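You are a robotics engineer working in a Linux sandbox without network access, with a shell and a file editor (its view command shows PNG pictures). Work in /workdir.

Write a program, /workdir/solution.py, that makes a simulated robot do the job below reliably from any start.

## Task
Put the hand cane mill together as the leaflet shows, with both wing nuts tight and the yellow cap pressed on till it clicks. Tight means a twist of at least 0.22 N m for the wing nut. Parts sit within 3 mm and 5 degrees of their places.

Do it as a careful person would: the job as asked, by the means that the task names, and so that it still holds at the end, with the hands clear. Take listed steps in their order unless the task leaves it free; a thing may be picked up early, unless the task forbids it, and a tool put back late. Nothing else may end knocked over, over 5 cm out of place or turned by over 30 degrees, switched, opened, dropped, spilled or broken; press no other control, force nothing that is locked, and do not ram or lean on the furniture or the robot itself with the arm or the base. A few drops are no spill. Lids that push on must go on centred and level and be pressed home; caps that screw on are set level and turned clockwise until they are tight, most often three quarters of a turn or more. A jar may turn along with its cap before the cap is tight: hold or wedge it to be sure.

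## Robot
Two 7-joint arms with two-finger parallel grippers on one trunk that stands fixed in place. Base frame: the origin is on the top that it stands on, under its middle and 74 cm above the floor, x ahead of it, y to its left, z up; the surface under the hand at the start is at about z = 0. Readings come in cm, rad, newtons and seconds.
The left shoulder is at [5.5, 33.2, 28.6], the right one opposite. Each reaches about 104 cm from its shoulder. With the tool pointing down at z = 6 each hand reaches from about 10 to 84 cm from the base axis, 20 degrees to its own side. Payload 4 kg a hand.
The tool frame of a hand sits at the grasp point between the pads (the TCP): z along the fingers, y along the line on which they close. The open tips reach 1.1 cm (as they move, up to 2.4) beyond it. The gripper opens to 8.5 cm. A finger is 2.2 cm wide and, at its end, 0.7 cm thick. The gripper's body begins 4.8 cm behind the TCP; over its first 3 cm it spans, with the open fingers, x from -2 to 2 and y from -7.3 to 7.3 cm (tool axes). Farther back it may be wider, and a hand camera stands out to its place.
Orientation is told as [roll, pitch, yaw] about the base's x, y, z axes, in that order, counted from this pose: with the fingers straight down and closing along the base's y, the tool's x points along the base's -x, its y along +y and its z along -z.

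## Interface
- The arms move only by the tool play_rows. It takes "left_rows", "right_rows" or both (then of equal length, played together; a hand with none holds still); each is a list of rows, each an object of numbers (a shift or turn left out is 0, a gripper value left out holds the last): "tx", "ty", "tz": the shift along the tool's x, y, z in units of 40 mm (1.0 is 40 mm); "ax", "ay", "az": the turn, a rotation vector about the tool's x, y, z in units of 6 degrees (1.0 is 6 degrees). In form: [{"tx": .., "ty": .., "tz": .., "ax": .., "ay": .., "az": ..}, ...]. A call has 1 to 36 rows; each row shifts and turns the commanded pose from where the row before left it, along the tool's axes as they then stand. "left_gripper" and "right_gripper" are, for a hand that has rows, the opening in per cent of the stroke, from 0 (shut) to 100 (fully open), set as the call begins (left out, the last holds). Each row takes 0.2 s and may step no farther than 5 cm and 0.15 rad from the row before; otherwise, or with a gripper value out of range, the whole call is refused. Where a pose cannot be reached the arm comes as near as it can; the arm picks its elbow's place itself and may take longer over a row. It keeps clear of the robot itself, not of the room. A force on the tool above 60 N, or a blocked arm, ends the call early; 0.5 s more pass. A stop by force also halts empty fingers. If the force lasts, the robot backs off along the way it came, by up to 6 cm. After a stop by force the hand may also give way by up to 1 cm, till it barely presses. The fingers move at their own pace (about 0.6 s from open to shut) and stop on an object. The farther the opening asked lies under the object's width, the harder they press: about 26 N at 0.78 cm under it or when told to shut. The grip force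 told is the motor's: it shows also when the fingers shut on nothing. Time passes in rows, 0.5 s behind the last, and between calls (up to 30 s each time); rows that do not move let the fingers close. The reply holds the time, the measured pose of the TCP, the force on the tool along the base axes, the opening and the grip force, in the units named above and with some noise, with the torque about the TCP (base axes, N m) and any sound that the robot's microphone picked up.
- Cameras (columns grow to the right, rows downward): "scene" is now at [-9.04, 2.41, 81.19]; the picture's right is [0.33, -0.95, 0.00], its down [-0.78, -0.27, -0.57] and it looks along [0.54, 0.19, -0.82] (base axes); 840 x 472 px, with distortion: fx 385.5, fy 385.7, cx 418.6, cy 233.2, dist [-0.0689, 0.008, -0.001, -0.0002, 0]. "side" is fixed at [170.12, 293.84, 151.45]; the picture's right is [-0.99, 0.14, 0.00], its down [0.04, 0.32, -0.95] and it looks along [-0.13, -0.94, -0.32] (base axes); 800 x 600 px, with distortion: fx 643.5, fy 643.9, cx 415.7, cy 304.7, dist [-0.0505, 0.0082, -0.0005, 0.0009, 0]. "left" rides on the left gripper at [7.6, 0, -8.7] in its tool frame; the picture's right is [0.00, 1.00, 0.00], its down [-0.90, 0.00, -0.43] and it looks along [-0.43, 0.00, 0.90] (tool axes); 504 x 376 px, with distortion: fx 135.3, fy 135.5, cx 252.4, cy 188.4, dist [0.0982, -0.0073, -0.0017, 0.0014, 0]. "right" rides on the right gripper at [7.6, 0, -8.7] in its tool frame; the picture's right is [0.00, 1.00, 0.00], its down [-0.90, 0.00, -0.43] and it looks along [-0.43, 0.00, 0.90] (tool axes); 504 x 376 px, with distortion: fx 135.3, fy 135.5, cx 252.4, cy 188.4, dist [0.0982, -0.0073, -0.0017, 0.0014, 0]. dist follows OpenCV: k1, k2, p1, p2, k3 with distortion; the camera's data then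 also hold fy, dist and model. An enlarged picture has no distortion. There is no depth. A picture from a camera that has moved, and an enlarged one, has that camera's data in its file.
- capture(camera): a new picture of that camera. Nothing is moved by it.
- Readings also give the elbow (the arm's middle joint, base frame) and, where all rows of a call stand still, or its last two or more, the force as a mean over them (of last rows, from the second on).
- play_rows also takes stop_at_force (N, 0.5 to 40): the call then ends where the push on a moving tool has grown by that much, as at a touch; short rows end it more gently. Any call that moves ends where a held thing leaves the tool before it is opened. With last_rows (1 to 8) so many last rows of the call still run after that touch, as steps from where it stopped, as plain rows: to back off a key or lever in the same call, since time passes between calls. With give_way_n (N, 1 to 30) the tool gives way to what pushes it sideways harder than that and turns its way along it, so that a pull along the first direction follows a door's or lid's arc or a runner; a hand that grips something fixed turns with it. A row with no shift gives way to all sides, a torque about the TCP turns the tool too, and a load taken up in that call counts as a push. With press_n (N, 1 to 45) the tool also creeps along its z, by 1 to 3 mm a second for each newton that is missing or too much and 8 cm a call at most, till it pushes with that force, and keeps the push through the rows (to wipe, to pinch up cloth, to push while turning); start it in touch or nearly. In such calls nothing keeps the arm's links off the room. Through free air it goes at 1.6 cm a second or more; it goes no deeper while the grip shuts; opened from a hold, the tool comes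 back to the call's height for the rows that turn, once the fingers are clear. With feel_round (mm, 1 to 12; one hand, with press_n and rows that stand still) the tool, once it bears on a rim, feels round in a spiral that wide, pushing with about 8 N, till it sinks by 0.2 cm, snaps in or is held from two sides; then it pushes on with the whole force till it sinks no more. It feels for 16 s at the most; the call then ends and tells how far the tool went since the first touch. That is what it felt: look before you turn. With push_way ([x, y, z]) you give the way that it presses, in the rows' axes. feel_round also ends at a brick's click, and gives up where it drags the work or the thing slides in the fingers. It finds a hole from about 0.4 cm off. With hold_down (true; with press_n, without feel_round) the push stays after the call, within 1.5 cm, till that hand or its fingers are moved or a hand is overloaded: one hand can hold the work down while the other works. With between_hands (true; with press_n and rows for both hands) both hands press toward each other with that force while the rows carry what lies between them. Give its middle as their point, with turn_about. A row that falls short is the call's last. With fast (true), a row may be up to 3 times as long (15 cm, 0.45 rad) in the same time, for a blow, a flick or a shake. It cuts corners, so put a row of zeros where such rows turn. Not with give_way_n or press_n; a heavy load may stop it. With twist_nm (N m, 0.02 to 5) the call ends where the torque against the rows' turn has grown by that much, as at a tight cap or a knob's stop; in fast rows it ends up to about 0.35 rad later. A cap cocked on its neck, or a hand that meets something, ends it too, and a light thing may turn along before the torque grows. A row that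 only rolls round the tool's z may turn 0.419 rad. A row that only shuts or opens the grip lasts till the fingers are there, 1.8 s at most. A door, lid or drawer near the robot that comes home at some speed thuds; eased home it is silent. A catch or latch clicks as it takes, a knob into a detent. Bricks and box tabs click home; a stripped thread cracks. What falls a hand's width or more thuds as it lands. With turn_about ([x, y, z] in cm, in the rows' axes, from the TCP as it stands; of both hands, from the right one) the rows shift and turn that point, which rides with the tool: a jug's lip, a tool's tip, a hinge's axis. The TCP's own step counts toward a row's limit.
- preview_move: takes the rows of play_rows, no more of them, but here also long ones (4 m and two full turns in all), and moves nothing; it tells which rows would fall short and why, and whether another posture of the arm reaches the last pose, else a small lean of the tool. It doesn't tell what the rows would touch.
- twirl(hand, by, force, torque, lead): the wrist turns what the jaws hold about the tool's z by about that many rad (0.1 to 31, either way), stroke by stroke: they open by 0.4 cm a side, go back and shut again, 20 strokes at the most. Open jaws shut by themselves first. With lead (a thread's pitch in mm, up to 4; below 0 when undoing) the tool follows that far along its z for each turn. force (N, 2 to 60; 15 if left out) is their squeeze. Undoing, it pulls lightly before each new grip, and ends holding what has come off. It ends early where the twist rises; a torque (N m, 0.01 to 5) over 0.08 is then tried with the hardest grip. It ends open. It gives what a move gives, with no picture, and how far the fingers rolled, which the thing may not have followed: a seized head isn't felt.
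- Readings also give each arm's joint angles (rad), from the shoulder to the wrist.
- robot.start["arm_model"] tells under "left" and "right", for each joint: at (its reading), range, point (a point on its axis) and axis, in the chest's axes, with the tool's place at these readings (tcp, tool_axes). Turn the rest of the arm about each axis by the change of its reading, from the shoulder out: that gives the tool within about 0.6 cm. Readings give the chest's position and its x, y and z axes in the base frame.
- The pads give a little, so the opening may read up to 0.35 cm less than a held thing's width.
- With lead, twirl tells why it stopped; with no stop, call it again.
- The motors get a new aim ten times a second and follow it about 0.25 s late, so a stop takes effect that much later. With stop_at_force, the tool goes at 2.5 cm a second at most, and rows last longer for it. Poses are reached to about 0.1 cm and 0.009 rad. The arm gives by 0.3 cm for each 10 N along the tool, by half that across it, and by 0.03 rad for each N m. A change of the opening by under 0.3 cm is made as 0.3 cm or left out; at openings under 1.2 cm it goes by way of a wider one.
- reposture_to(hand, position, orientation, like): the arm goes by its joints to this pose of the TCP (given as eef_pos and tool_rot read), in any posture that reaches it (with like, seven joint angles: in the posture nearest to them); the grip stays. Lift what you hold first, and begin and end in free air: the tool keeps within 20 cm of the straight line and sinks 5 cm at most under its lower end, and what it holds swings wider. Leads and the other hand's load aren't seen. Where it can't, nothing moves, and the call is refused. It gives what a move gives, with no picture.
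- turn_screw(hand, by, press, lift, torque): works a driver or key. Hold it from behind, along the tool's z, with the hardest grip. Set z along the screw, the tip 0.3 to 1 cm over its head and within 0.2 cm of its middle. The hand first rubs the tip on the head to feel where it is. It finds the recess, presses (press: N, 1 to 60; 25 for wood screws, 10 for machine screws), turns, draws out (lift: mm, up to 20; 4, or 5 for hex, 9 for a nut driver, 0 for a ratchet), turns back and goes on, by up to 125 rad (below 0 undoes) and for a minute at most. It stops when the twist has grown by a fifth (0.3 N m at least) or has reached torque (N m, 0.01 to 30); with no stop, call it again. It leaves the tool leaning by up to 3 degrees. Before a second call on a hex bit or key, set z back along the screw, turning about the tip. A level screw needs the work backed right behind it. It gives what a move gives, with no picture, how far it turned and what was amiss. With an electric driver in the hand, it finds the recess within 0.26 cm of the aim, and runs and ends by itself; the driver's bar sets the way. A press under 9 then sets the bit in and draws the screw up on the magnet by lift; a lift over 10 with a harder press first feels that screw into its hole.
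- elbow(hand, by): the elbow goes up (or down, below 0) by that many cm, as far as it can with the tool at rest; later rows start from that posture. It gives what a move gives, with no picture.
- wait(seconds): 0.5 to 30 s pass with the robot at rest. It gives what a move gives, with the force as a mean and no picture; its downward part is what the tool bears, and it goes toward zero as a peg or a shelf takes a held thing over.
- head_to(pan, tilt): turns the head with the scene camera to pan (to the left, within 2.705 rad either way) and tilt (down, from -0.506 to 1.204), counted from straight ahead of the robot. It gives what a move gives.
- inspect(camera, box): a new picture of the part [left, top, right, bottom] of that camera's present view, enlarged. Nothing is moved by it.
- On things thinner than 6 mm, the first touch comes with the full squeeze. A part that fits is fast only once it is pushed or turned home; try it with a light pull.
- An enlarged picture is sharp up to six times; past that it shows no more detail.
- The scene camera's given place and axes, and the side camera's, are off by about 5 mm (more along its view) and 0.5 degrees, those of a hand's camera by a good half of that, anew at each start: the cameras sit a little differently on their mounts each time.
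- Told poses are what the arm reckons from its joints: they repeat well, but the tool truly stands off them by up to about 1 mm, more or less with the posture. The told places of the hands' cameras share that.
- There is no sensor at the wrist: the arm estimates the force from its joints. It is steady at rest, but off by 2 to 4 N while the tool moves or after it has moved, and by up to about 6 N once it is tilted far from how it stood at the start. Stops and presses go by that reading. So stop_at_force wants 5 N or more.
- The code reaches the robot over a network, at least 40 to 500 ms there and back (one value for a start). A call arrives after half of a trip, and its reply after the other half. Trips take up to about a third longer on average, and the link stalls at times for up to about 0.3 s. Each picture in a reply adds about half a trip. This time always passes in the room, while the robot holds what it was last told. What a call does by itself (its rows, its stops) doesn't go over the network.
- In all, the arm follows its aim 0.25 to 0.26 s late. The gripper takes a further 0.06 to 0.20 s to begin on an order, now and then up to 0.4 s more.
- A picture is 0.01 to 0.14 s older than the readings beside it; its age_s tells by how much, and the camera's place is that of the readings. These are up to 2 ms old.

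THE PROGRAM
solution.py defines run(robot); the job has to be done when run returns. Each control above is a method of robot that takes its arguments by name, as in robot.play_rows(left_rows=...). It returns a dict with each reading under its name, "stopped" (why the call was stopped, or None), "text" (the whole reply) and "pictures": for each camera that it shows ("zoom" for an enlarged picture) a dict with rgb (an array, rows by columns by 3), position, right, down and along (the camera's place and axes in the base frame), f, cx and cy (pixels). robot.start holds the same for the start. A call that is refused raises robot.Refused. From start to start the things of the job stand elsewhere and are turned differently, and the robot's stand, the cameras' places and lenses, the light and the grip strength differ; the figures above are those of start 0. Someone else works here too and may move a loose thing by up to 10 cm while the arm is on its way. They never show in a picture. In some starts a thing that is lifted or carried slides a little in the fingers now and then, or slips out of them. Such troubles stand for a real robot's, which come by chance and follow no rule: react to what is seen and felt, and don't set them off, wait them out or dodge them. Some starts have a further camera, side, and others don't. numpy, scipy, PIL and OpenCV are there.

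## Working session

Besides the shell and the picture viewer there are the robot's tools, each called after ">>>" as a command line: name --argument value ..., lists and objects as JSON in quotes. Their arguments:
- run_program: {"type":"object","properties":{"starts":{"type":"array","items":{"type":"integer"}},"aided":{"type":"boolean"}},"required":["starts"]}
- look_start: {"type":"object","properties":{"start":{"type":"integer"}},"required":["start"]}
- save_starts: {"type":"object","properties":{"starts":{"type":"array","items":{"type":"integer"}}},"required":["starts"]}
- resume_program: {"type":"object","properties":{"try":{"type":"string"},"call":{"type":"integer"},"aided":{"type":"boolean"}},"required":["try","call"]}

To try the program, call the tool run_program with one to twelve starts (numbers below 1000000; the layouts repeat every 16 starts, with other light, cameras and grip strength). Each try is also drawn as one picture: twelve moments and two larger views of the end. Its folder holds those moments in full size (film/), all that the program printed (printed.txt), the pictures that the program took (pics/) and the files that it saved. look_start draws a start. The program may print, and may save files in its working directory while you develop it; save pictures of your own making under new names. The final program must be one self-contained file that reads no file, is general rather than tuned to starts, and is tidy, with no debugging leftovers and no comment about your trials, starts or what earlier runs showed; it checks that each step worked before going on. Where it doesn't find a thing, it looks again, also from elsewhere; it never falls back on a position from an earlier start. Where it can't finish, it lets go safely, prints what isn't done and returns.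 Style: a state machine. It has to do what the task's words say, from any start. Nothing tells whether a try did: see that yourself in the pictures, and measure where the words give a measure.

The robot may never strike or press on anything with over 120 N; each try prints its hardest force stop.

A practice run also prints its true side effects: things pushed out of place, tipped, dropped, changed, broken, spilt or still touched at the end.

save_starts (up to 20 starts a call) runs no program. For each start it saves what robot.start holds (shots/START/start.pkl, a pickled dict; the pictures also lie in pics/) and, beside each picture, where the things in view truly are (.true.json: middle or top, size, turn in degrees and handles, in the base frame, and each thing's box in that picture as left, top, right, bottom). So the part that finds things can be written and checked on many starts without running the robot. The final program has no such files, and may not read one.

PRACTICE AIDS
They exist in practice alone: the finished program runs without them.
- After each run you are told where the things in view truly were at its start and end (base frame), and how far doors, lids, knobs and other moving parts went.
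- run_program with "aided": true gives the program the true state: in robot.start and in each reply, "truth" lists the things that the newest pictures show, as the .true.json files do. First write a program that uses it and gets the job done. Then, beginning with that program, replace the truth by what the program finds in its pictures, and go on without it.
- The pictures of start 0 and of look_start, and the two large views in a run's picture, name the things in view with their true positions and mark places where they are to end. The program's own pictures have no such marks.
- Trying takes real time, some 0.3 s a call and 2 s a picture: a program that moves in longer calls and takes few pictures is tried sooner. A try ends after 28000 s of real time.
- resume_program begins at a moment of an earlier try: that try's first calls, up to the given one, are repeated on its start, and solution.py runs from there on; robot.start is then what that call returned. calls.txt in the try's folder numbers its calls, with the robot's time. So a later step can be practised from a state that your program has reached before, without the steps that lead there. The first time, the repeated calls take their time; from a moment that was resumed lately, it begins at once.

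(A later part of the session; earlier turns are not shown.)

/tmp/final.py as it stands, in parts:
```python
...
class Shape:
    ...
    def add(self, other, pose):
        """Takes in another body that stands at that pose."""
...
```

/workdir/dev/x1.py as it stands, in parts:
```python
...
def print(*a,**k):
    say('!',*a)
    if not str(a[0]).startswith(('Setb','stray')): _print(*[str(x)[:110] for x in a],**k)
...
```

>>> run_program --starts '[61,63,64,65,66,67,68,69]'

```text
start 61: the program ran to its end; ended at 1885 s after 747 calls; force stops 0; side effects: none; picture: runs/054_start61/film.png
truly, at the start (base frame, cm): flanged bush middle [54.8, 11.6, 1.3], turned 86.0 degrees; flanged bush middle [16.4, 5.5, 1.3], turned -89.0 degrees; flanged bush middle [27.1, 13.8, 1.3], turned 49.0 degrees; flanged bush middle [46.3, -13.3, 1.3], turned -74.0 degrees; flanged bush middle [54.6, -1.9, 1.3], turned -173.0 degrees; flanged bush middle [55.2, -16.4, 1.3], turned 154.0 degrees; short-shaft roller middle [23.5, -33.1, 7.7], turned -30.0 degrees; gear middle [46.8, 66.5, 1.2], turned -164.0 degrees; long-shaft roller middle [51.3, -30.3, 9.4], turned 179.0 degrees; gear middle [18.6, 16.6, 1.2], turned -31.0 degrees; short-shaft roller middle [38.9, -5.4, 2.6], turned -86.0 degrees; gear middle [54.3, 53.7, 1.2], turned 139.0 degrees; bearing plate middle [46.9, 15.0, 0.7], turned 89.0 degrees; crank middle [34.4, 46.4, 3.9], turned -174.0 degrees; cane guide middle [34.8, 61.2, 4.5], turned -53.0 degrees; wing nut middle [34.6, 54.1, 0.7], turned -132.0 degrees
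truly, at the end (base frame, cm): flanged bush middle [35.1, 14.5, 4.6], turned -176.0 degrees; flanged bush middle [35.1, 14.4, 15.6], turned -118.0 degrees; flanged bush middle [35.0, 25.6, 15.6], turned 157.0 degrees; flanged bush middle [35.0, 25.6, 4.6], turned -57.0 degrees; flanged bush middle [35.1, 19.9, 4.6], turned -120.0 degrees; flanged bush middle [35.1, 19.9, 15.6], turned -126.0 degrees; short-shaft roller middle [35.1, 14.4, 11.5], turned -105.0 degrees; gear middle [35.1, 14.4, 18.0], turned 6.0 degrees; long-shaft roller middle [35.1, 19.9, 13.2], turned -85.0 degrees; gear middle [35.0, 25.6, 18.0], turned 90.0 degrees; short-shaft roller middle [35.0, 25.6, 11.5], turned 39.0 degrees; gear middle [35.1, 19.9, 18.0], turned 103.0 degrees; bearing plate middle [35.0, 19.9, 14.9], turned 90.0 degrees; crank middle [34.7, 25.6, 22.9], turned 95.0 degrees; cane guide middle [39.5, 17.2, 7.7], turned 90.0 degrees; wing nut middle [35.0, 7.5, 16.8], turned 66.0 degrees
The mill is put together.

start 63: the program ran to its end; ended at 1537 s after 689 calls; force stops 0; side effects: none; picture: runs/054_start63/film.png
truly, at the start (base frame, cm): flanged bush middle [48.2, -14.5, 1.3], turned 11.0 degrees; flanged bush middle [21.1, 18.5, 1.3], turned -120.0 degrees; flanged bush middle [51.7, -2.4, 1.3], turned -50.0 degrees; flanged bush middle [39.7, -23.3, 1.3], turned 46.0 degrees; flanged bush middle [37.1, 6.6, 1.3], turned -61.0 degrees; flanged bush middle [41.8, 15.0, 1.3], turned -85.0 degrees; short-shaft roller middle [40.3, -10.8, 7.7], turned 62.0 degrees; gear middle [43.5, 55.7, 1.2], turned -152.0 degrees; long-shaft roller middle [12.0, -23.4, 9.4], turned 66.0 degrees; gear middle [18.0, 35.2, 1.2], turned -135.0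 degrees; short-shaft roller middle [12.2, 23.8, 7.7], turned -105.0 degrees; gear middle [17.7, 52.6, 1.2], turned 129.0 degrees; bearing plate middle [48.8, 26.7, 0.7], turned 91.0 degrees; crank middle [22.3, 68.1, 3.9], turned 105.0 degrees; cane guide middle [43.1, 72.2, 4.5], turned -156.0 degrees; wing nut middle [33.8, 66.8, 0.7], turned 43.0 degrees
truly, at the end (base frame, cm): flanged bush middle [30.0, 30.5, 4.6], turned 23.0 degrees; flanged bush middle [30.0, 30.5, 15.6], turned -68.0 degrees; flanged bush middle [30.0, 24.9, 4.6], turned -3.0 degrees; flanged bush middle [30.0, 24.9, 15.6], turned -111.0 degrees; flanged bush middle [30.1, 19.4, 15.6], turned -8.0 degrees; flanged bush middle [30.1, 19.4, 4.6], turned -15.0 degrees; short-shaft roller middle [30.1, 19.4, 11.5], turned 75.0 degrees; gear middle [30.1, 19.4, 18.0], turned 6.0 degrees; long-shaft roller middle [30.0, 24.9, 13.2], turned 35.0 degrees; gear middle [30.0, 24.9, 18.0], turned 43.0 degrees; short-shaft roller middle [30.0, 30.4, 11.5], turned 31.0 degrees; gear middle [30.0, 30.5, 18.0], turned 150.0 degrees; bearing plate middle [30.1, 25.0, 14.9], turned 90.0 degrees; crank middle [29.5, 30.5, 22.9], turned 94.0 degrees; cane guide middle [34.5, 22.2, 7.7], turned 90.0 degrees; wing nut middle [30.0, 12.5, 16.8], turned 63.0 degrees
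The mill is put together.

start 64: the program ran to its end; ended at 1566 s after 633 calls; force stops 0; side effects: none; picture: runs/054_start64/film.png
truly, at the start (base frame, cm): flanged bush middle [50.0, 9.6, 1.3], turned 90.0 degrees; flanged bush middle [52.0, 2.1, 1.3], turned -7.0 degrees; flanged bush middle [61.3, -17.1, 1.3], turned 77.0 degrees; flanged bush middle [59.4, 11.9, 1.3], turned 27.0 degrees; flanged bush middle [56.0, -8.6, 1.3], turned 155.0 degrees; flanged bush middle [54.8, -12.9, 1.3], turned -75.0 degrees; short-shaft roller middle [28.8, 17.4, 7.7], turned -63.0 degrees; gear middle [59.6, 39.8, 1.2], turned 71.0 degrees; long-shaft roller middle [20.5, 19.5, 9.4], turned 99.0 degrees; gear middle [29.5, 37.2, 1.2], turned 6.0 degrees; short-shaft roller middle [43.8, -14.6, 2.6], turned -98.0 degrees; gear middle [35.5, 59.5, 1.2], turned 158.0 degrees; bearing plate middle [51.4, 31.7, 0.7], turned 94.0 degrees; crank middle [53.2, 69.4, 3.9], turned 132.0 degrees; cane guide middle [50.1, 60.0, 4.5], turned 171.0 degrees; wing nut middle [41.2, 44.0, 0.7], turned -136.0 degrees
truly, at the end (base frame, cm): flanged bush middle [40.0, 30.5, 15.6], turned 171.0 degrees; flanged bush middle [40.0, 24.9, 4.6], turned 19.0 degrees; flanged bush middle [40.0, 30.4, 4.6], turned -67.0 degrees; flanged bush middle [39.9, 19.5, 4.6], turned -151.0 degrees; flanged bush middle [40.1, 24.9, 15.5], turned 25.0 degrees; flanged bush middle [39.9, 19.5, 15.6], turned 24.0 degrees; short-shaft roller middle [39.9, 19.5, 11.5], turned 74.0 degrees; gear middle [40.1, 24.9, 18.0], turned -81.0 degrees; long-shaft roller middle [40.1, 24.9, 13.2], turned 150.0 degrees; gear middle [40.1, 30.4, 18.0], turned -7.0 degrees; short-shaft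 roller middle [40.1, 30.4, 11.5], turned 0.0 degrees; gear middle [39.9, 19.5, 18.0], turned 126.0 degrees; bearing plate middle [40.0, 25.0, 14.9], turned -90.0 degrees; crank middle [40.1, 30.5, 22.9], turned 90.0 degrees; cane guide middle [44.5, 22.2, 7.7], turned -90.0 degrees; wing nut middle [40.0, 12.5, 16.8], turned -117.0 degrees
The mill is put together.

start 65: the program ran to its end; ended at 1849 s after 672 calls; force stops 0; side effects: none; picture: runs/054_start65/film.png
truly, at the start (base frame, cm): flanged bush middle [23.2, -32.1, 1.3], turned -171.0 degrees; flanged bush middle [33.4, -20.5, 1.3], turned 101.0 degrees; flanged bush middle [29.2, -5.2, 1.3], turned -36.0 degrees; flanged bush middle [13.3, -23.3, 1.3], turned 6.0 degrees; flanged bush middle [15.9, 5.4, 1.3], turned 118.0 degrees; flanged bush middle [23.4, -27.9, 1.3], turned -86.0 degrees; short-shaft roller middle [17.0, 18.7, 7.7], turned 111.0 degrees; gear middle [54.7, 4.4, 1.2], turned -128.0 degrees; long-shaft roller middle [44.9, -6.2, 9.4], turned -173.0 degrees; gear middle [70.0, 17.2, 1.2], turned 131.0 degrees; short-shaft roller middle [25.9, -18.1, 2.6], turned -126.0 degrees; gear middle [57.2, 49.9, 1.2], turned 84.0 degrees; bearing plate middle [40.1, 24.6, 0.7], turned -139.0 degrees; crank middle [64.1, 43.6, 3.9], turned -112.0 degrees; cane guide middle [54.9, 37.5, 4.5], turned 140.0 degrees; wing nut middle [87.6, 33.4, 0.7], turned 39.0 degrees
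truly, at the end (base frame, cm): flanged bush middle [38.8, 10.6, 4.6], turned 134.0 degrees; flanged bush middle [38.9, 10.6, 15.6], turned -3.0 degrees; flanged bush middle [42.8, 14.5, 4.6], turned 7.0 degrees; flanged bush middle [35.0, 6.6, 15.6], turned -72.0 degrees; flanged bush middle [35.0, 6.6, 4.6], turned 114.0 degrees; flanged bush middle [42.8, 14.5, 15.6], turned 172.0 degrees; short-shaft roller middle [35.0, 6.6, 11.5], turned 29.0 degrees; gear middle [38.8, 10.6, 18.0], turned -65.0 degrees; long-shaft roller middle [38.8, 10.6, 13.2], turned -74.0 degrees; gear middle [35.0, 6.6, 18.0], turned -99.0 degrees; short-shaft roller middle [42.8, 14.5, 11.5], turned 17.0 degrees; gear middle [42.8, 14.5, 18.0], turned 129.0 degrees; bearing plate middle [38.9, 10.6, 14.9], turned -135.0 degrees; crank middle [42.7, 14.7, 22.9], turned 46.0 degrees; cane guide middle [40.2, 5.5, 7.7], turned -135.0 degrees; wing nut middle [47.7, 19.4, 16.8], turned 50.0 degrees
The mill is put together.

start 66: the program ran to its end; ended at 1553 s after 635 calls; force stops 0; side effects: none; picture: runs/054_start66/film.png
truly, at the start (base frame, cm): flanged bush middle [43.4, 4.9, 1.3], turned -1.0 degrees; flanged bush middle [59.6, -23.6, 1.3], turned 90.0 degrees; flanged bush middle [47.0, -13.2, 1.3], turned -23.0 degrees; flanged bush middle [31.0, 23.9, 1.3], turned 165.0 degrees; flanged bush middle [49.9, 6.8, 1.3], turned -32.0 degrees; flanged bush middle [36.5, -25.5, 1.3], turned 127.0 degrees; short-shaft roller middle [20.2, 5.2, 7.7], turned 170.0 degrees; gear middle [32.9, 46.6, 1.2], turned 70.0 degrees; long-shaft roller middle [51.7, -21.8, 9.4], turned -81.0 degrees; gear middle [42.2, 49.8, 1.2], turned -49.0 degrees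; short-shaft roller middle [54.9, -12.8, 7.7], turned 96.0 degrees; gear middle [56.5, 32.4, 1.2], turned -57.0 degrees; bearing plate middle [57.1, 9.1, 0.7], turned -94.0 degrees; crank middle [56.1, 61.8, 3.9], turned 30.0 degrees; cane guide middle [22.1, 25.1, 4.5], turned 47.0 degrees; wing nut middle [50.0, 53.2, 0.7], turned 113.0 degrees
truly, at the end (base frame, cm): flanged bush middle [40.0, 30.6, 4.6], turned 66.0 degrees; flanged bush middle [40.0, 19.4, 4.6], turned -150.0 degrees; flanged bush middle [40.0, 25.1, 15.5], turned 23.0 degrees; flanged bush middle [40.0, 19.4, 15.6], turned -101.0 degrees; flanged bush middle [40.0, 25.1, 4.6], turned -35.0 degrees; flanged bush middle [39.9, 30.6, 15.6], turned -23.0 degrees; short-shaft roller middle [39.9, 30.6, 11.5], turned -106.0 degrees; gear middle [39.9, 30.6, 18.0], turned 126.0 degrees; long-shaft roller middle [39.9, 25.1, 13.2], turned -145.0 degrees; gear middle [40.0, 19.4, 18.0], turned 114.0 degrees; short-shaft roller middle [40.0, 19.4, 11.5], turned 122.0 degrees; gear middle [39.9, 25.1, 18.0], turned -19.0 degrees; bearing plate middle [40.0, 25.0, 14.9], turned 90.0 degrees; crank middle [39.5, 30.8, 22.9], turned 95.0 degrees; cane guide middle [44.5, 22.3, 7.7], turned -90.0 degrees; wing nut middle [40.0, 37.5, 16.8], turned -119.0 degrees
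The mill is put together.

start 67: the program ran to its end; ended at 1436 s after 642 calls; force stops 0; side effects: none; picture: runs/054_start67/film.png
truly, at the start (base frame, cm): flanged bush middle [48.0, 12.2, 1.3], turned -68.0 degrees; flanged bush middle [41.2, 7.6, 1.3], turned 126.0 degrees; flanged bush middle [46.1, -23.0, 1.3], turned -33.0 degrees; flanged bush middle [16.3, 1.9, 1.3], turned -48.0 degrees; flanged bush middle [50.1, -15.8, 1.3], turned -103.0 degrees; flanged bush middle [15.5, -26.1, 1.3], turned -96.0 degrees; short-shaft roller middle [35.8, -9.9, 7.7], turned -76.0 degrees; gear middle [41.4, 54.7, 1.2], turned -180.0 degrees; long-shaft roller middle [16.2, 18.1, 9.4], turned 100.0 degrees; gear middle [32.8, 65.2, 1.2], turned -100.0 degrees; short-shaft roller middle [46.8, -6.9, 7.7], turned -102.0 degrees; gear middle [16.1, 27.6, 1.2], turned -172.0 degrees; bearing plate middle [42.6, 35.2, 0.7], turned 88.0 degrees; crank middle [18.9, 40.0, 3.9], turned -67.0 degrees; cane guide middle [30.8, 57.7, 4.5], turned -1.0 degrees; wing nut middle [21.7, 71.1, 0.7], turned 38.0 degrees
truly, at the end (base frame, cm): flanged bush middle [30.1, 30.5, 15.6], turned 23.0 degrees; flanged bush middle [30.1, 24.9, 4.6], turned 117.0 degrees; flanged bush middle [30.0, 19.5, 4.6], turned -20.0 degrees; flanged bush middle [30.0, 19.5, 15.6], turned -53.0 degrees; flanged bush middle [30.1, 30.5, 4.6], turned -128.0 degrees; flanged bush middle [30.0, 24.9, 15.6], turned 173.0 degrees; short-shaft roller middle [30.0, 19.5, 11.5], turned -45.0 degrees; gear middle [30.0, 24.9, 18.0], turned 159.0 degrees; long-shaft roller middle [30.0, 24.9, 13.2], turned 152.0 degrees; gear middle [30.0, 19.5, 18.0], turned 66.0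 degrees; short-shaft roller middle [30.1, 30.5, 11.5], turned -94.0 degrees; gear middle [30.1, 30.5, 18.0], turned -42.0 degrees; bearing plate middle [30.0, 24.9, 14.9], turned -90.0 degrees; crank middle [29.8, 30.6, 22.9], turned 92.0 degrees; cane guide middle [34.5, 22.3, 7.7], turned -90.0 degrees; wing nut middle [30.0, 12.5, 16.8], turned 69.0 degrees
The mill is put together.

start 68: the program ran to its end; ended at 1453 s after 615 calls; force stops 0; side effects: none; picture: runs/054_start68/film.png
truly, at the start (base frame, cm): flanged bush middle [60.8, -3.6, 1.3], turned 84.0 degrees; flanged bush middle [31.2, 11.9, 1.3], turned 48.0 degrees; flanged bush middle [46.4, -20.6, 1.3], turned 160.0 degrees; flanged bush middle [47.3, -7.0, 1.3], turned -171.0 degrees; flanged bush middle [53.6, -4.0, 1.3], turned -99.0 degrees; flanged bush middle [58.6, -11.1, 1.3], turned -158.0 degrees; short-shaft roller middle [37.4, -23.2, 2.6], turned 72.0 degrees; gear middle [24.9, 39.1, 1.2], turned -91.0 degrees; long-shaft roller middle [38.2, 7.3, 9.4], turned 168.0 degrees; gear middle [42.3, 67.4, 1.2], turned 88.0 degrees; short-shaft roller middle [53.8, 4.6, 7.7], turned -151.0 degrees; gear middle [29.4, 53.5, 1.2], turned 156.0 degrees; bearing plate middle [57.7, 30.3, 0.7], turned 88.0 degrees; crank middle [26.4, 69.6, 3.9], turned 53.0 degrees; cane guide middle [51.1, 64.9, 4.5], turned 104.0 degrees; wing nut middle [41.0, 56.0, 0.7], turned -173.0 degrees
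truly, at the end (base frame, cm): flanged bush middle [40.1, 24.9, 4.6], turned 120.0 degrees; flanged bush middle [40.0, 30.5, 15.6], turned -82.0 degrees; flanged bush middle [40.0, 30.5, 4.6], turned 57.0 degrees; flanged bush middle [40.0, 19.5, 4.6], turned 10.0 degrees; flanged bush middle [40.0, 19.5, 15.6], turned -129.0 degrees; short-shaft roller middle [40.0, 30.5, 11.5], turned 180.0 degrees; gear middle [40.0, 30.5, 18.0], turned -66.0 degrees; long-shaft roller middle [40.1, 24.9, 13.2], turned -149.0 degrees; gear middle [40.1, 25.0, 18.0], turned 99.0 degrees; short-shaft roller middle [40.0, 19.5, 11.5], turned -61.0 degrees; gear middle [40.0, 19.5, 18.0], turned 6.0 degrees; bearing plate middle [40.1, 25.0, 14.9], turned 90.0 degrees; crank middle [40.1, 30.6, 22.9], turned 91.0 degrees; cane guide middle [44.5, 22.2, 7.7], turned -90.0 degrees; wing nut middle [40.0, 12.5, 16.8], turned -57.0 degrees; wing nut middle [40.0, 37.5, 16.8], turned 95.0 degrees
The mill is put together.

start 69: the program ran to its end; ended at 1718 s after 679 calls; force stops 0; side effects: none; picture: runs/054_start69/film.png
truly, at the start (base frame, cm): flanged bush middle [61.4, -5.0, 1.3], turned 93.0 degrees; flanged bush middle [31.0, 21.1, 1.3], turned -146.0 degrees; flanged bush middle [62.8, 28.7, 1.3], turned -120.0 degrees; flanged bush middle [48.5, 5.2, 1.3], turned -77.0 degrees; flanged bush middle [50.4, 22.5, 1.3], turned 51.0 degrees; flanged bush middle [57.7, 5.4, 1.3], turned -141.0 degrees; short-shaft roller middle [45.5, -29.6, 2.6], turned 7.0 degrees; gear middle [43.7, 45.3, 1.2], turned 43.0 degrees; long-shaft roller middle [25.2, 7.4, 9.4], turned 86.0 degrees; gear middle [31.8, 34.8, 1.2], turned -89.0 degrees; short-shaft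 roller middle [54.5, -10.1, 7.7], turned -21.0 degrees; gear middle [53.9, 74.1, 1.2], turned -67.0 degrees; bearing plate middle [56.5, 25.0, 0.7], turned 90.0 degrees; crank middle [36.8, 65.0, 3.9], turned 111.0 degrees; cane guide middle [47.2, 56.0, 4.5], turned -154.0 degrees; wing nut middle [32.9, 76.9, 0.7], turned -106.0 degrees
truly, at the end (base frame, cm): flanged bush middle [39.9, 25.0, 15.6], turned -65.0 degrees; flanged bush middle [40.0, 30.5, 15.6], turned -84.0 degrees; flanged bush middle [40.0, 19.5, 4.6], turned 45.0 degrees; flanged bush middle [40.0, 25.0, 4.6], turned -39.0 degrees; flanged bush middle [40.0, 19.4, 15.6], turned -39.0 degrees; flanged bush middle [40.0, 30.6, 4.6], turned -21.0 degrees; short-shaft roller middle [40.0, 30.6, 11.5], turned 180.0 degrees; gear middle [40.0, 19.4, 18.0], turned -114.0 degrees; long-shaft roller middle [39.9, 25.0, 13.2], turned 96.0 degrees; gear middle [40.0, 30.6, 18.0], turned 54.0 degrees; short-shaft roller middle [40.0, 19.5, 11.5], turned 13.0 degrees; gear middle [39.8, 25.1, 18.0], turned 42.0 degrees; bearing plate middle [40.0, 25.0, 14.9], turned -90.0 degrees; crank middle [39.2, 30.7, 22.9], turned 96.0 degrees; cane guide middle [44.6, 22.2, 7.7], turned -90.0 degrees; wing nut middle [40.0, 37.5, 16.9], turned -81.0 degrees
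The mill is put together.
```

```bash
cd /workdir && python3 dev/sum.py 054 | sed -E 's/\[[0-9]+ s[0-9]+\] (left|right) arm was stopped[^;]*; //g; s/stopped in row ([0-9]+) \((left|right) hand\): the held thing[^;]*/SLIP r\1/g; s/\[[0-9]+ s[0-9]+\] heard: thud; //g; s/\[[0-9]+ s[0-9]+\] twisted; //g' | cut -c1-620; grep -h " press \| stroke stopped" runs/054_start6[45]/log.txt | cut -c1-170
```

```text
054_start61 calls 745 t1823.50: [150 s3] feel>-.05; [418 s12] SLIP r4; [418 s12] wing nut is not in fingers; [432 s12] wing nut has turned in fingers; [449 s12] wing nut has turned in fingers; [468 s12] SLIP r2; [471 s12] SLIP r3; [474 s12] wing nut is not where it was; [520 s12] SLIP r13; [529 s12] wing nut lies another way; [535 s12] SLIP r4; [535 s12] wing nut is not in fingers; [745 s17] The mill is put together.
054_start63 calls 687 t1485.70: [146 s3] feel>-.03; [296 s10] SLIP r4; [296 s10] bush is not in fingers; [652 s17] cap is not where it was; [687 s17] The mill is put together.
054_start64 calls 631 t1511.20: [69 s0] SLIP r1; [69 s0] wing nut has turned in fingers; [142 s3] feel>-.04; [239 s7] feel>-.04; [310 s11] SLIP r2; [310 s11] wing nut is not in fingers; [421 s12] SLIP r24; [631 s17] The mill is put together.
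054_start65 calls 670 t1789.70: [65 s0] bush lies another way; [98 s1] feel>.02; [104 s1] sits 0.93 [-.31 -.12 -.19; [159 s5] short roller lies another way; [237 s7] feel>1.4; [270 s9] bush is not where it was; [670 s17] The mill is put together.
054_start66 calls 633 t1494.30: [6 sNone] twisted; [84 s1] SLIP r4; [209 s7] SLIP r5; [241 s8] bush is not where it was; [432 s12] SLIP r4; [561 s15] SLIP r4; [561 s15] gear is not in fingers; [633 s17] The mill is put together.
054_start67 calls 640 t1397.40: [106 s1] SLIP r18; [162 s3] feel>-.03; [240 s7] feel>-.07; [264 s8] feel>-.11; [640 s17] The mill is put together.
054_start68 calls 613 t1397.90: [57 s0] wing nut lies another way; [61 s0] wing nut has turned in fingers; [69 s0] wing nut lies another way; [135 s3] feel>-.05; [613 s17] The mill is put together.
054_start69 calls 677 t1665.70: [121 s3] feel>-.09; [135 s4] SLIP r8; [228 s7] feel>-.09; [402 s12] SLIP r14; [408 s12] wing nut is not where it was; [414 s12] sits 0.20 [.04 .07 .25; [417 s12] sits 0.25 [-.41 -.22 .73; [420 s12] sits 0.16 [-.02 .02 -.20; [559 s15] right arm has no clear way; [629 s17] SLIP r11; [677 s17] The mill is put together.
391 stroke stopped in row 7 (left hand): the torque grew by the amount  0.80 6.13 1.57 [.04 .09 -.04] [-.70 -.20 .20]
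395 stroke stopped in row 2 (left hand): the torque grew by the amount  0.07 6.14 1.57 [-.05 .00 -.02] [.00 -.20 -.80]
504 stroke stopped in row 8 (left hand): the torque grew by the amount  0.92 6.15 1.60 [-.01 .01 .04] [2.2 -1.3 .10]
508 stroke stopped in row 2 (left hand): the torque grew by the amount  0.06 6.16 1.57 [-.01 .04 .05] [.50 .00 -.60]
629 press ['heard: snap'] 14.10 [.01 .02 -.67 .20 -.30 -.10]
439 stroke stopped in row 6 (left hand): the torque grew by the amount  0.71 6.11 1.63 [-.04 .04 -.06] [1.3 .40 .20]
443 stroke stopped in row 3 (left hand): the torque grew by the amount  0.21 6.15 1.59 [.09 .06 .03] [2.2 2.2 1.2]
560 stroke stopped in row 7 (left hand): the torque grew by the amount  0.78 6.12 1.59 [.03 .04 -.05] [.20 -.50 -.10]
564 stroke stopped in row 2 (left hand): the torque grew by the amount  0.04 6.13 1.55 [.04 .03 .04] [1.1 2.0 .90]
668 press ['heard: snap'] 12.50 [.12 .03 -.65 -.00 -.28 -.00]
```

```bash
cd /workdir && cat dev/build.py && python3 dev/build.py && cp solution.py /tmp/final.py && sed -n 1,45p solution.py && grep -n -i "dev\b\|log(\|noise\|snapshot\|say(\|trial\|start [0-9]\|earlier\|debug\|open(\|TODO\|pickle" solution.py; awk 'length>140' solution.py | wc -l; python3 -m pyflakes solution.py 2>&1 | head
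```

```text
"""python3 dev/build.py [extra.py ...] [--upto letter]: joins src/*.py (and extras) into solution.py"""
import sys,glob,re,os
args=sys.argv[1:]; upto='z'
if '--upto' in args: i=args.index('--upto'); upto=args[i+1]; del args[i:i+2]
files=[f for f in sorted(glob.glob('/workdir/src/*.py')) if os.path.basename(f)[0]<=upto]+args
out=[]
for f in files:
    lines=[l for l in open(f).read().split('\n') if not (l.rstrip().endswith("# DEV") and (not args or l.startswith("from ")))]
    out.append('\n'.join(lines).strip('\n'))
open('/workdir/solution.py','w').write('\n\n\n'.join(out)+'\n')
import py_compile; py_compile.compile('/workdir/solution.py',cfile='/tmp/x.pyc',doraise=True)
print(sum(o.count('\n')+3 for o in out),'lines')
2089 lines
import contextlib
import functools
import itertools
import math

import cv2
import numpy as np
from scipy.spatial import ConvexHull
from scipy.spatial.transform import Rotation

# ----------------------------------------------------------------------------------------------
# Geometry. Lengths are in cm, angles in rad, poses are 4 x 4 matrices.
# ----------------------------------------------------------------------------------------------
PI = math.pi
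UP = np.array([0.0, 0.0, 1.0])


def shift(x=0.0, y=0.0, z=0.0):
    pose = np.eye(4)
    pose[:3, 3] = x, y, z
    return pose


def turn(x=0.0, y=0.0, z=0.0):
    """The pose of a rotation vector."""
    pose = np.eye(4)
    pose[:3, :3] = cv2.Rodrigues(np.array([x, y, z], float))[0]
    return pose


def inverse(pose):
    back = np.eye(4)
    back[:3, :3] = pose[:3, :3].T
    back[:3, 3] = -pose[:3, :3].T @ pose[:3, 3]
    return back


def apply(pose, points):
    return np.asarray(points, float) @ pose[:3, :3].T + pose[:3, 3]


def rotvec(pose):
    return Rotation.from_matrix(pose[:3, :3]).as_rotvec()


889:    logs = np.log(cv2.GaussianBlur(view.smooth, (0, 0), 1.0) + 4)
1918:    def todo(self):
1923:        return self.todo[0]
1943:        if self.todo and self.seat.kind in self.world.missing():
1959:        world, todo = self.world, self.todo
1963:            last = max(k for k, seat in enumerate(todo) if seat.kind is thing.kind)
1964:            coming = [(seat.kind.shape, seat.poses(world)[0]) for seat in todo[:last]]
1966:                cost, leg = plan(world, thing, self.seat) if thing in fitting else plan(world, thing, todo[last], coming)
1974:        if not self.todo:
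2030:        return self.review if self.todo and self.seat.kind is PLATE else self.choose
2081:        left = [seat.kind.name for seat in self.todo]
5
python3.13: No module named pyflakes
```

```bash
cd /workdir && awk '$1+0>=410 && $1+0<=560' runs/054_start61/log.txt | grep -v " down \| line \| lower " | cut -c1-150
```

```text
412 sits 0.83 [-.03 .01 .03 -2.1 -.72 35.1]
412 CHOOSE 12 wing nut 14.11 ('wing nut', '[21.6 49.2 .73]', 'left', False, 40, 1, 1) 1044.20
415 sight 0.75 [.10 .18 .00 -.00 .00 -.58]
418 * 1069.5 stopped in row 4 (left hand): the held thing left the tool; the commanded pose is now the measured one
426 seek 0.00 [22.1 50.4 .00] []
426 CHOOSE 12 wing nut 16.57 ('wing nut', '[21.4 49.5 .80]', 'left', False, 20, 4, 4) 1087.30
431 sight 0.56 [-.10 .11 .00 -.00 -.00 -.35]
431 other 0.57 4 [-.10 .11 .00 -.00 .00 -.38]
440 sight 0.78 [.11 -1.4 .00 -.00 -.00 66.5]
443 review wing nut 131 0.79
443 CHOOSE 12 wing nut 8.29 ('wing nut', '[47.3 -13.3 .80]', 'right', False, 40, 4, 0) 1144.30
448 sight 0.84 [.11 .11 .00 .00 -.00 -.36]
457 sight 0.83 [-.96 1.1 .00 .00 .00 -27.9]
460 review wing nut 140 0.84
460 CHOOSE 12 wing nut 8.23 ('wing nut', '[45.6 -11.6 .80]', 'right', False, 40, 4, 0) 1185.90
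463 sight 0.77 [-.00 .05 .00 .00 -.00 -.16]
467 check 0.82 [.03 -.03 -.03 .68 -1.6 .00] 4.20 -2.30
468 * 1206.4 stopped in row 2 (right hand): the held thing left the tool; the commanded pose is now the measured one
471 * 1211.5 stopped in row 3 (right hand): the held thing left the tool; the commanded pose is now the measured one
474 sight 0.04 [.10 .11 .00 .00 -.00 -4.9]
474 other 0.12 2 [-1.8 .97 1.6 90.2 146.0 159.8]
480 seek 0.00 [46.8 -12.5 .00] []
480 CHOOSE 12 wing nut 14.44 ('wing nut', '[44.9 -3.4 .80]', 'left', False, 0, 3, 3) 1230.30
485 sight 0.78 [.03 .07 .00 -.00 -.00 -2.1]
489 check 0.79 [.03 -.04 .00 .34 1.1 -.67] 4.20 -2.00
492 check 0.82 [-.01 -.00 .02 -.04 .15 .27] 4.20 -1.50
497 sight 0.82 [.01 .01 .00 -.00 .00 -.81]
497 CHOOSE 12 wing nut 8.04 ('wing nut', '[46.8 -12.6 .80]', 'left', False, 55, 3, 0) 1265.00
500 sight 0.84 [-.04 -.02 .00 .00 -.00 -.53]
504 check 0.85 [-.08 -.06 .12 .57 -.24 .61] 4.20 -3.10
507 check 0.84 [.02 .01 -.03 .76 -.37 .12] 4.20 -1.40
512 sight 0.84 [.02 .01 .00 .00 .00 .07]
512 CHOOSE 12 wing nut 0.64 ('wing nut', '[46.8 -12.6 1.2]', 'left', False, 0, 0, None) 1298.70
515 sight 0.80 [.03 .09 .00 -.00 .00 2.3]
519 check 0.77 [-.03 -.01 .05 -.47 -.67 .81] 1.68 -0.90
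520 * 1318.2 heard: thud
520 * 1318.2 stopped in row 13 (left hand): the held thing left the tool; the commanded pose is now the measured one
526 seek 0.00 [43.4 16.1 .00] []
526 CHOOSE 12 wing nut 12.21 ('wing nut', '[50.2 23.3 .80]', 'left', False, 40, 4, 0) 1328.50
529 sight 0.43 [.02 .01 .00 -.00 -.00 3.9]
529 other 0.79 None [-.00 -.09 .07 4.7 22.5 6.3]
529 CHOOSE 12 wing nut 9.81 ('wing nut', '[50.3 23.2 .86]', 'left', False, 30, None, 0) 1339.90
532 sight 0.77 [.03 .04 -.05 -1.8 -.43 -.32]
535 * 1360.4 stopped in row 4 (left hand): the held thing left the tool; the commanded pose is now the measured one
541 seek 0.00 [50.6 24.5 .00] []
541 CHOOSE 12 wing nut 11.02 ('wing nut', '[50.2 21.2 .73]', 'left', False, 47, 1, 0) 1371.80
544 sight 0.80 [.07 .10 .00 -.00 .00 -.53]
548 check 0.79 [-.05 .04 .00 -1.3 -.82 -1.1] 4.20 -1.10
551 check 0.80 [.04 -.00 -.04 -.32 -.52 -.25] 4.20 -2.00
559 sight 0.82 [-.01 .00 .00 .00 -.00 .03]
559 CHOOSE 12 wing nut 3.39 ('wing nut', '[35.2 -28.6 1.2]', 'left', False, 0, 0, None) 1411.00
```

```bash
cd /workdir && cat > /tmp/lint.py <<'E'
import ast,builtins,symtable,re
src=open('/tmp/final.py').read(); tree=ast.parse(src)
top=symtable.symtable(src,'s','exec')
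defined={s.get_name() for s in top.get_symbols() if s.is_assigned() or s.is_imported() or s.is_namespace()}
used=set()
def walk(t):
    for s in t.get_symbols():
        if s.is_referenced() and (s.is_global() or t is top): used.add(s.get_name())
        if t is not top and t.get_type()=='function' and s.is_local() and not s.is_referenced() and not s.get_name().startswith(('_','.')):
            inner=any(s.get_name() in [x.get_name() for x in c.get_symbols()] for c in t.get_children())
            if not inner and s.get_name()!='self': print('unused local',t.get_name(),t.get_lineno(),s.get_name())
    for c in t.get_children(): walk(c)
walk(top)
print('undefined',used-defined-set(dir(builtins)))
print('unused globals',defined-used)
attrs={n.attr for n in ast.walk(tree) if isinstance(n,ast.Attribute) and isinstance(n.ctx,ast.Load)}
for c in tree.body:
    if isinstance(c,ast.ClassDef):
        for f in c.body:
            if isinstance(f,ast.FunctionDef) and f.name not in attrs and not f.name.startswith('__'): print('unused method',c.name,f.name)
print('unread attrs',{n.attr for n in ast.walk(tree) if isinstance(n,ast.Attribute) and isinstance(n.ctx,ast.Store)}-attrs)
for i,l in enumerate(src.splitlines(),1):
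    if len(l)>140: print('long',i,len(l),l.strip()[:70])
print('triple blanks',[m.start() for m in re.finditer(r'\n\n\n\n',src)])
E
python3 /tmp/lint.py; cat src/b_vision.py | head -5; cat src/g_world.py | sed -n 1,14p; sed -n 38,142p src/g_world.py
```

```text
unused local box 94 ys
unused local box 94 zs
unused local lathe 97 sides
unused local lathe 97 place
unused local outline 101 normal
unused local edge_slopes 288 view
unused local edge_slopes 288 pixels
unused local edge_slopes 288 normals
unused local best_fit 335 view
unused local best_fit 335 shape
unused local best_fit 335 doubt
unused local best_fit 335 frame
unused local best_fit 335 screens
unused local rectangle 387 x
unused local rectangle 387 y
unused local rectangle 387 z
unused local rectangle 387 middle
unused local nut_shape 427 side
unused local gear_shape 435 tooth
unused local finger_shape 485 layer
unused local hand_shape 504 links
unused local hand_shape 504 side
unused local swing 640 last
unused local swing 640 lean_back
unused local circle 686 point
unused local circle 686 start
unused local turns 796 pose
unused local showing 931 thing
unused local other_ways 952 middle
unused local guesses 966 place
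unused local candidates 998 views
unused local rivals 1020 thing
unused local choose 1030 known
unused local gaps 1091 points
unused local sort_rollers 1140 seated
unused local tool_costs 1219 rise
unused local hold_costs 1233 world
unused local hold_costs 1233 relief
unused local hold_costs 1233 poses
unused local hold_costs 1233 options
unused local hold_costs 1233 placed
unused local stands 1241 rests
unused local stands 1241 others
unused local pinches 1256 itself
unused local rakes 1279 top
unused local find_base 1443 place
unused local find_leaflet 1461 base
unused local recognise 1523 near
unused local poses 1570 world
unused local sight 1656 middle
unused local lower 1752 tool
unused local lower 1752 stopped
unused local find_over 1865 turns
undefined set()
unused globals {'run'}
unread attrs set()
long 875 141 + [hold for rest in ON_ONE_WING for hold in holds(4.2, (0, 0, 1.88), A
long 1035 141 while pool := [thing for thing in pool if family(thing.kind) in wanted
long 1229 152 costs[:, usable] += hold.cost + relief.crowding(tools, max(hold.width,
long 1292 141 drags = np.flatnonzero((np.abs(ends - thing.pose)[:, :3, :3].max((1, 2
long 1433 151 if not any(shape.hides(*apply(inverse(place), [apply(pose, MOUNT[:3, 3
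triple blanks []
from a_geom import *  # DEV


# ----------------------------------------------------------------------------------------------
# Pictures, and fitting shapes to their edges
from f_find import *  # DEV


# ----------------------------------------------------------------------------------------------
# What stands on the table, and the ways over it
# ----------------------------------------------------------------------------------------------
COLUMN = Shape().lathe([(5.0, 0), (5.0, 60)], 16, False)  # the foot and upper link of an arm
MAST = Shape().lathe([(7.0, 0), (7.0, 60)], 16, False)
MARGINS = (0.25, 0.6, 1.2, 2.5)
MAY_MOVE = 10.0  # how far someone else may have moved a loose thing
UNSEEN_HEIGHT = 28.0  # what is kept clear while the table isn't known


@functools.lru_cache(64)
        return placed[:, 2] - self.heights[:, x, y]

    def gaps(self, poses, points):
        """For each margin and pose, the least of the points' clearances."""
        return np.hstack([self.clearances(poses[start:start + 200], points).min(2) for start in range(0, len(poses), 200)])

    def crowding(self, poses, *widths):
        """What it costs to lower the hand to each pose: more the closer it comes to anything, infinite where it touches."""
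        fingers, hand = (self.gaps(poses, points) for points in hand_points(*widths))
        costs = (fingers[1] < 0.1) + 0.3 * (fingers[2] < 0.1) + (hand[2] < 1.0) + 0.3 * (hand[3] < 2.0)
        return np.where((fingers[0] < 0.1) | (hand[1] < 0.4), np.inf, costs)

    def free_spots(self, outline, count=20):
        """The places within the outline that have the most room round them."""
        within = np.zeros(self.SIZE, np.uint8)
        cv2.fillConvexPoly(within, ((outline - self.CORNER) / self.CELL)[:, ::-1].astype(np.int32), 1)
        free, inside = (cv2.distanceTransform(mask, cv2.DIST_L2, 5) * self.CELL for mask in (np.uint8(self.heights[0] == 0), within))
        room, spots = np.minimum(free, 2 * inside - 2.0), []
        while len(spots) < count and room.max() > 4.0:
            cell = np.unravel_index(room.argmax(), room.shape)
            spots.append(self.CORNER + np.array(cell) * self.CELL)
            cv2.circle(room, (int(cell[1]), int(cell[0])), round(11 / self.CELL), 0, -1)
        return spots


class World:
    """All that is known of the table."""

    def __init__(self, arms):
        self.arms = arms
        self.robot = [(MAST, shift()), *((COLUMN, shift(*arm.shoulder[:2])) for arm in arms)]
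        self.base = self.rack = self.leaflet = None
        self.loose, self.seated = [], {}  # the seated parts by their seats
        self.top = None  # the outline of what is known to be table, once it has been looked over
        self.shunned = []  # poses of the tool at which something went wrong

    @property
    def things(self):
        return [thing for thing in (self.base, self.rack, self.leaflet, *self.loose, *self.seated.values()) if thing]

    def missing(self):
        """The kinds of the things that have not been found, one entry for each."""
        return [kind for kind in (RACK, *PARTS) for _ in range(kind.count - sum(thing.kind is kind for thing in self.things))]

    def note_top(self):
        feet = np.vstack([apply(self.base.pose, rectangle(25, 20, 0)), *(thing.corners for thing in self.things)])
        self.top = cv2.convexHull(feet[feet[:, 2] < 1.0, :2].astype(np.float32))[:, 0]

    def on_top(self, points):
        return all(cv2.pointPolygonTest(self.top, (float(x), float(y)), False) > 0 for x, y, _ in points)

    def sort_rollers(self):
        """Lets the loose roller that looks the longest count as the long one."""
        rollers = sorted((thing for thing in self.loose if thing.kind in ROLLERS), key=lambda roller: -roller.longness)
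        seated = [thing.kind for thing in self.seated.values()]
        kinds = [kind for kind in ROLLERS for _ in range(kind.count - seated.count(kind))]
        for roller, kind in zip(rollers, kinds[-len(rollers):] if rollers and rollers[0].longness < 0 else kinds):
            roller.kind = kind

    def forget(self, thing):
        self.loose = [other for other in self.loose if other is not thing]
        self.seated = {seat: other for seat, other in self.seated.items() if other is not thing}
        self.rack = None if thing is self.rack else self.rack

    def unsecured(self):
        """The seated parts that a knock could unseat: those with nothing over them, till the plate is on."""
        seated = list(self.seated.values())
        if any(thing.kind is PLATE for thing in seated):
            return []
        return [thing for thing in seated if not any(np.linalg.norm((other.middle - thing.middle)[:2]) < 1
                                                     and other.middle[2] > thing.middle[2] for other in seated)]

    def bodies(self, without=None):
        return [*self.robot, *(thing.body for thing in self.things if thing is not without)]

    def mill(self):
        """The base with what is seated on it, as one shape in the base's frame."""
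        shape = Shape().add(BASE.shape, np.eye(4))
        for thing in self.seated.values():
            shape.add(thing.kind.shape, inverse(self.base.pose) @ thing.pose)
        return shape

    def relief(self, without=None):
        return Relief(self.bodies(without), UNSEEN_HEIGHT if self.top is None else 0.0)

    def route(self, arm, goal, widths, load=None):
        """The poses of a short and clear way to above the goal (straight up, then across), or None."""
        held, points = load and load.thing, list(hand_points(*widths))
        relief = self.relief(held)
        maybe = Relief([thing.body for thing in self.loose if thing is not held], margins=(MAY_MOVE,))
        if load:
            points.append(apply(inverse(load.grasp), held.kind.cloud))
        points, ways = np.vstack(points), []
        for level, hump in itertools.product((0, 10, 15, 20, 25, 30, 35, 41, 48), (0, 0.2, 0.45)):
            start, end = arm.raised(arm.pose, level), arm.raised(goal, level)
            length = start[2, 3] - arm.pose[2, 3] + end[2, 3] - goal[2, 3] + 60 * hump
            if ways and length > min(cost for cost, _ in ways):
                continue
            poses = np.array(arm.swing(start, end, hump))
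            gaps = relief.gaps(np.linspace(poses[:-1], poses[1:], 2, False, axis=1).reshape(-1, 4, 4), points)
            if gaps[0].min() > min(0.0, gaps[0, 0] - 0.3):
                near, strain = (gaps < np.array(MARGINS)[:, None]).sum(1), np.maximum(0, 0.1 - arm.postures(poses)[1]).sum()
                cost = length + near @ (3000, 300, 30, 8) + 10 * (maybe.gaps(poses, points) < 1.0).sum() + 200 * strain
                ways.append((cost, [start, start, *poses, end]))
        return min(ways, key=lambda way: way[0], default=(0, None))[1]
```

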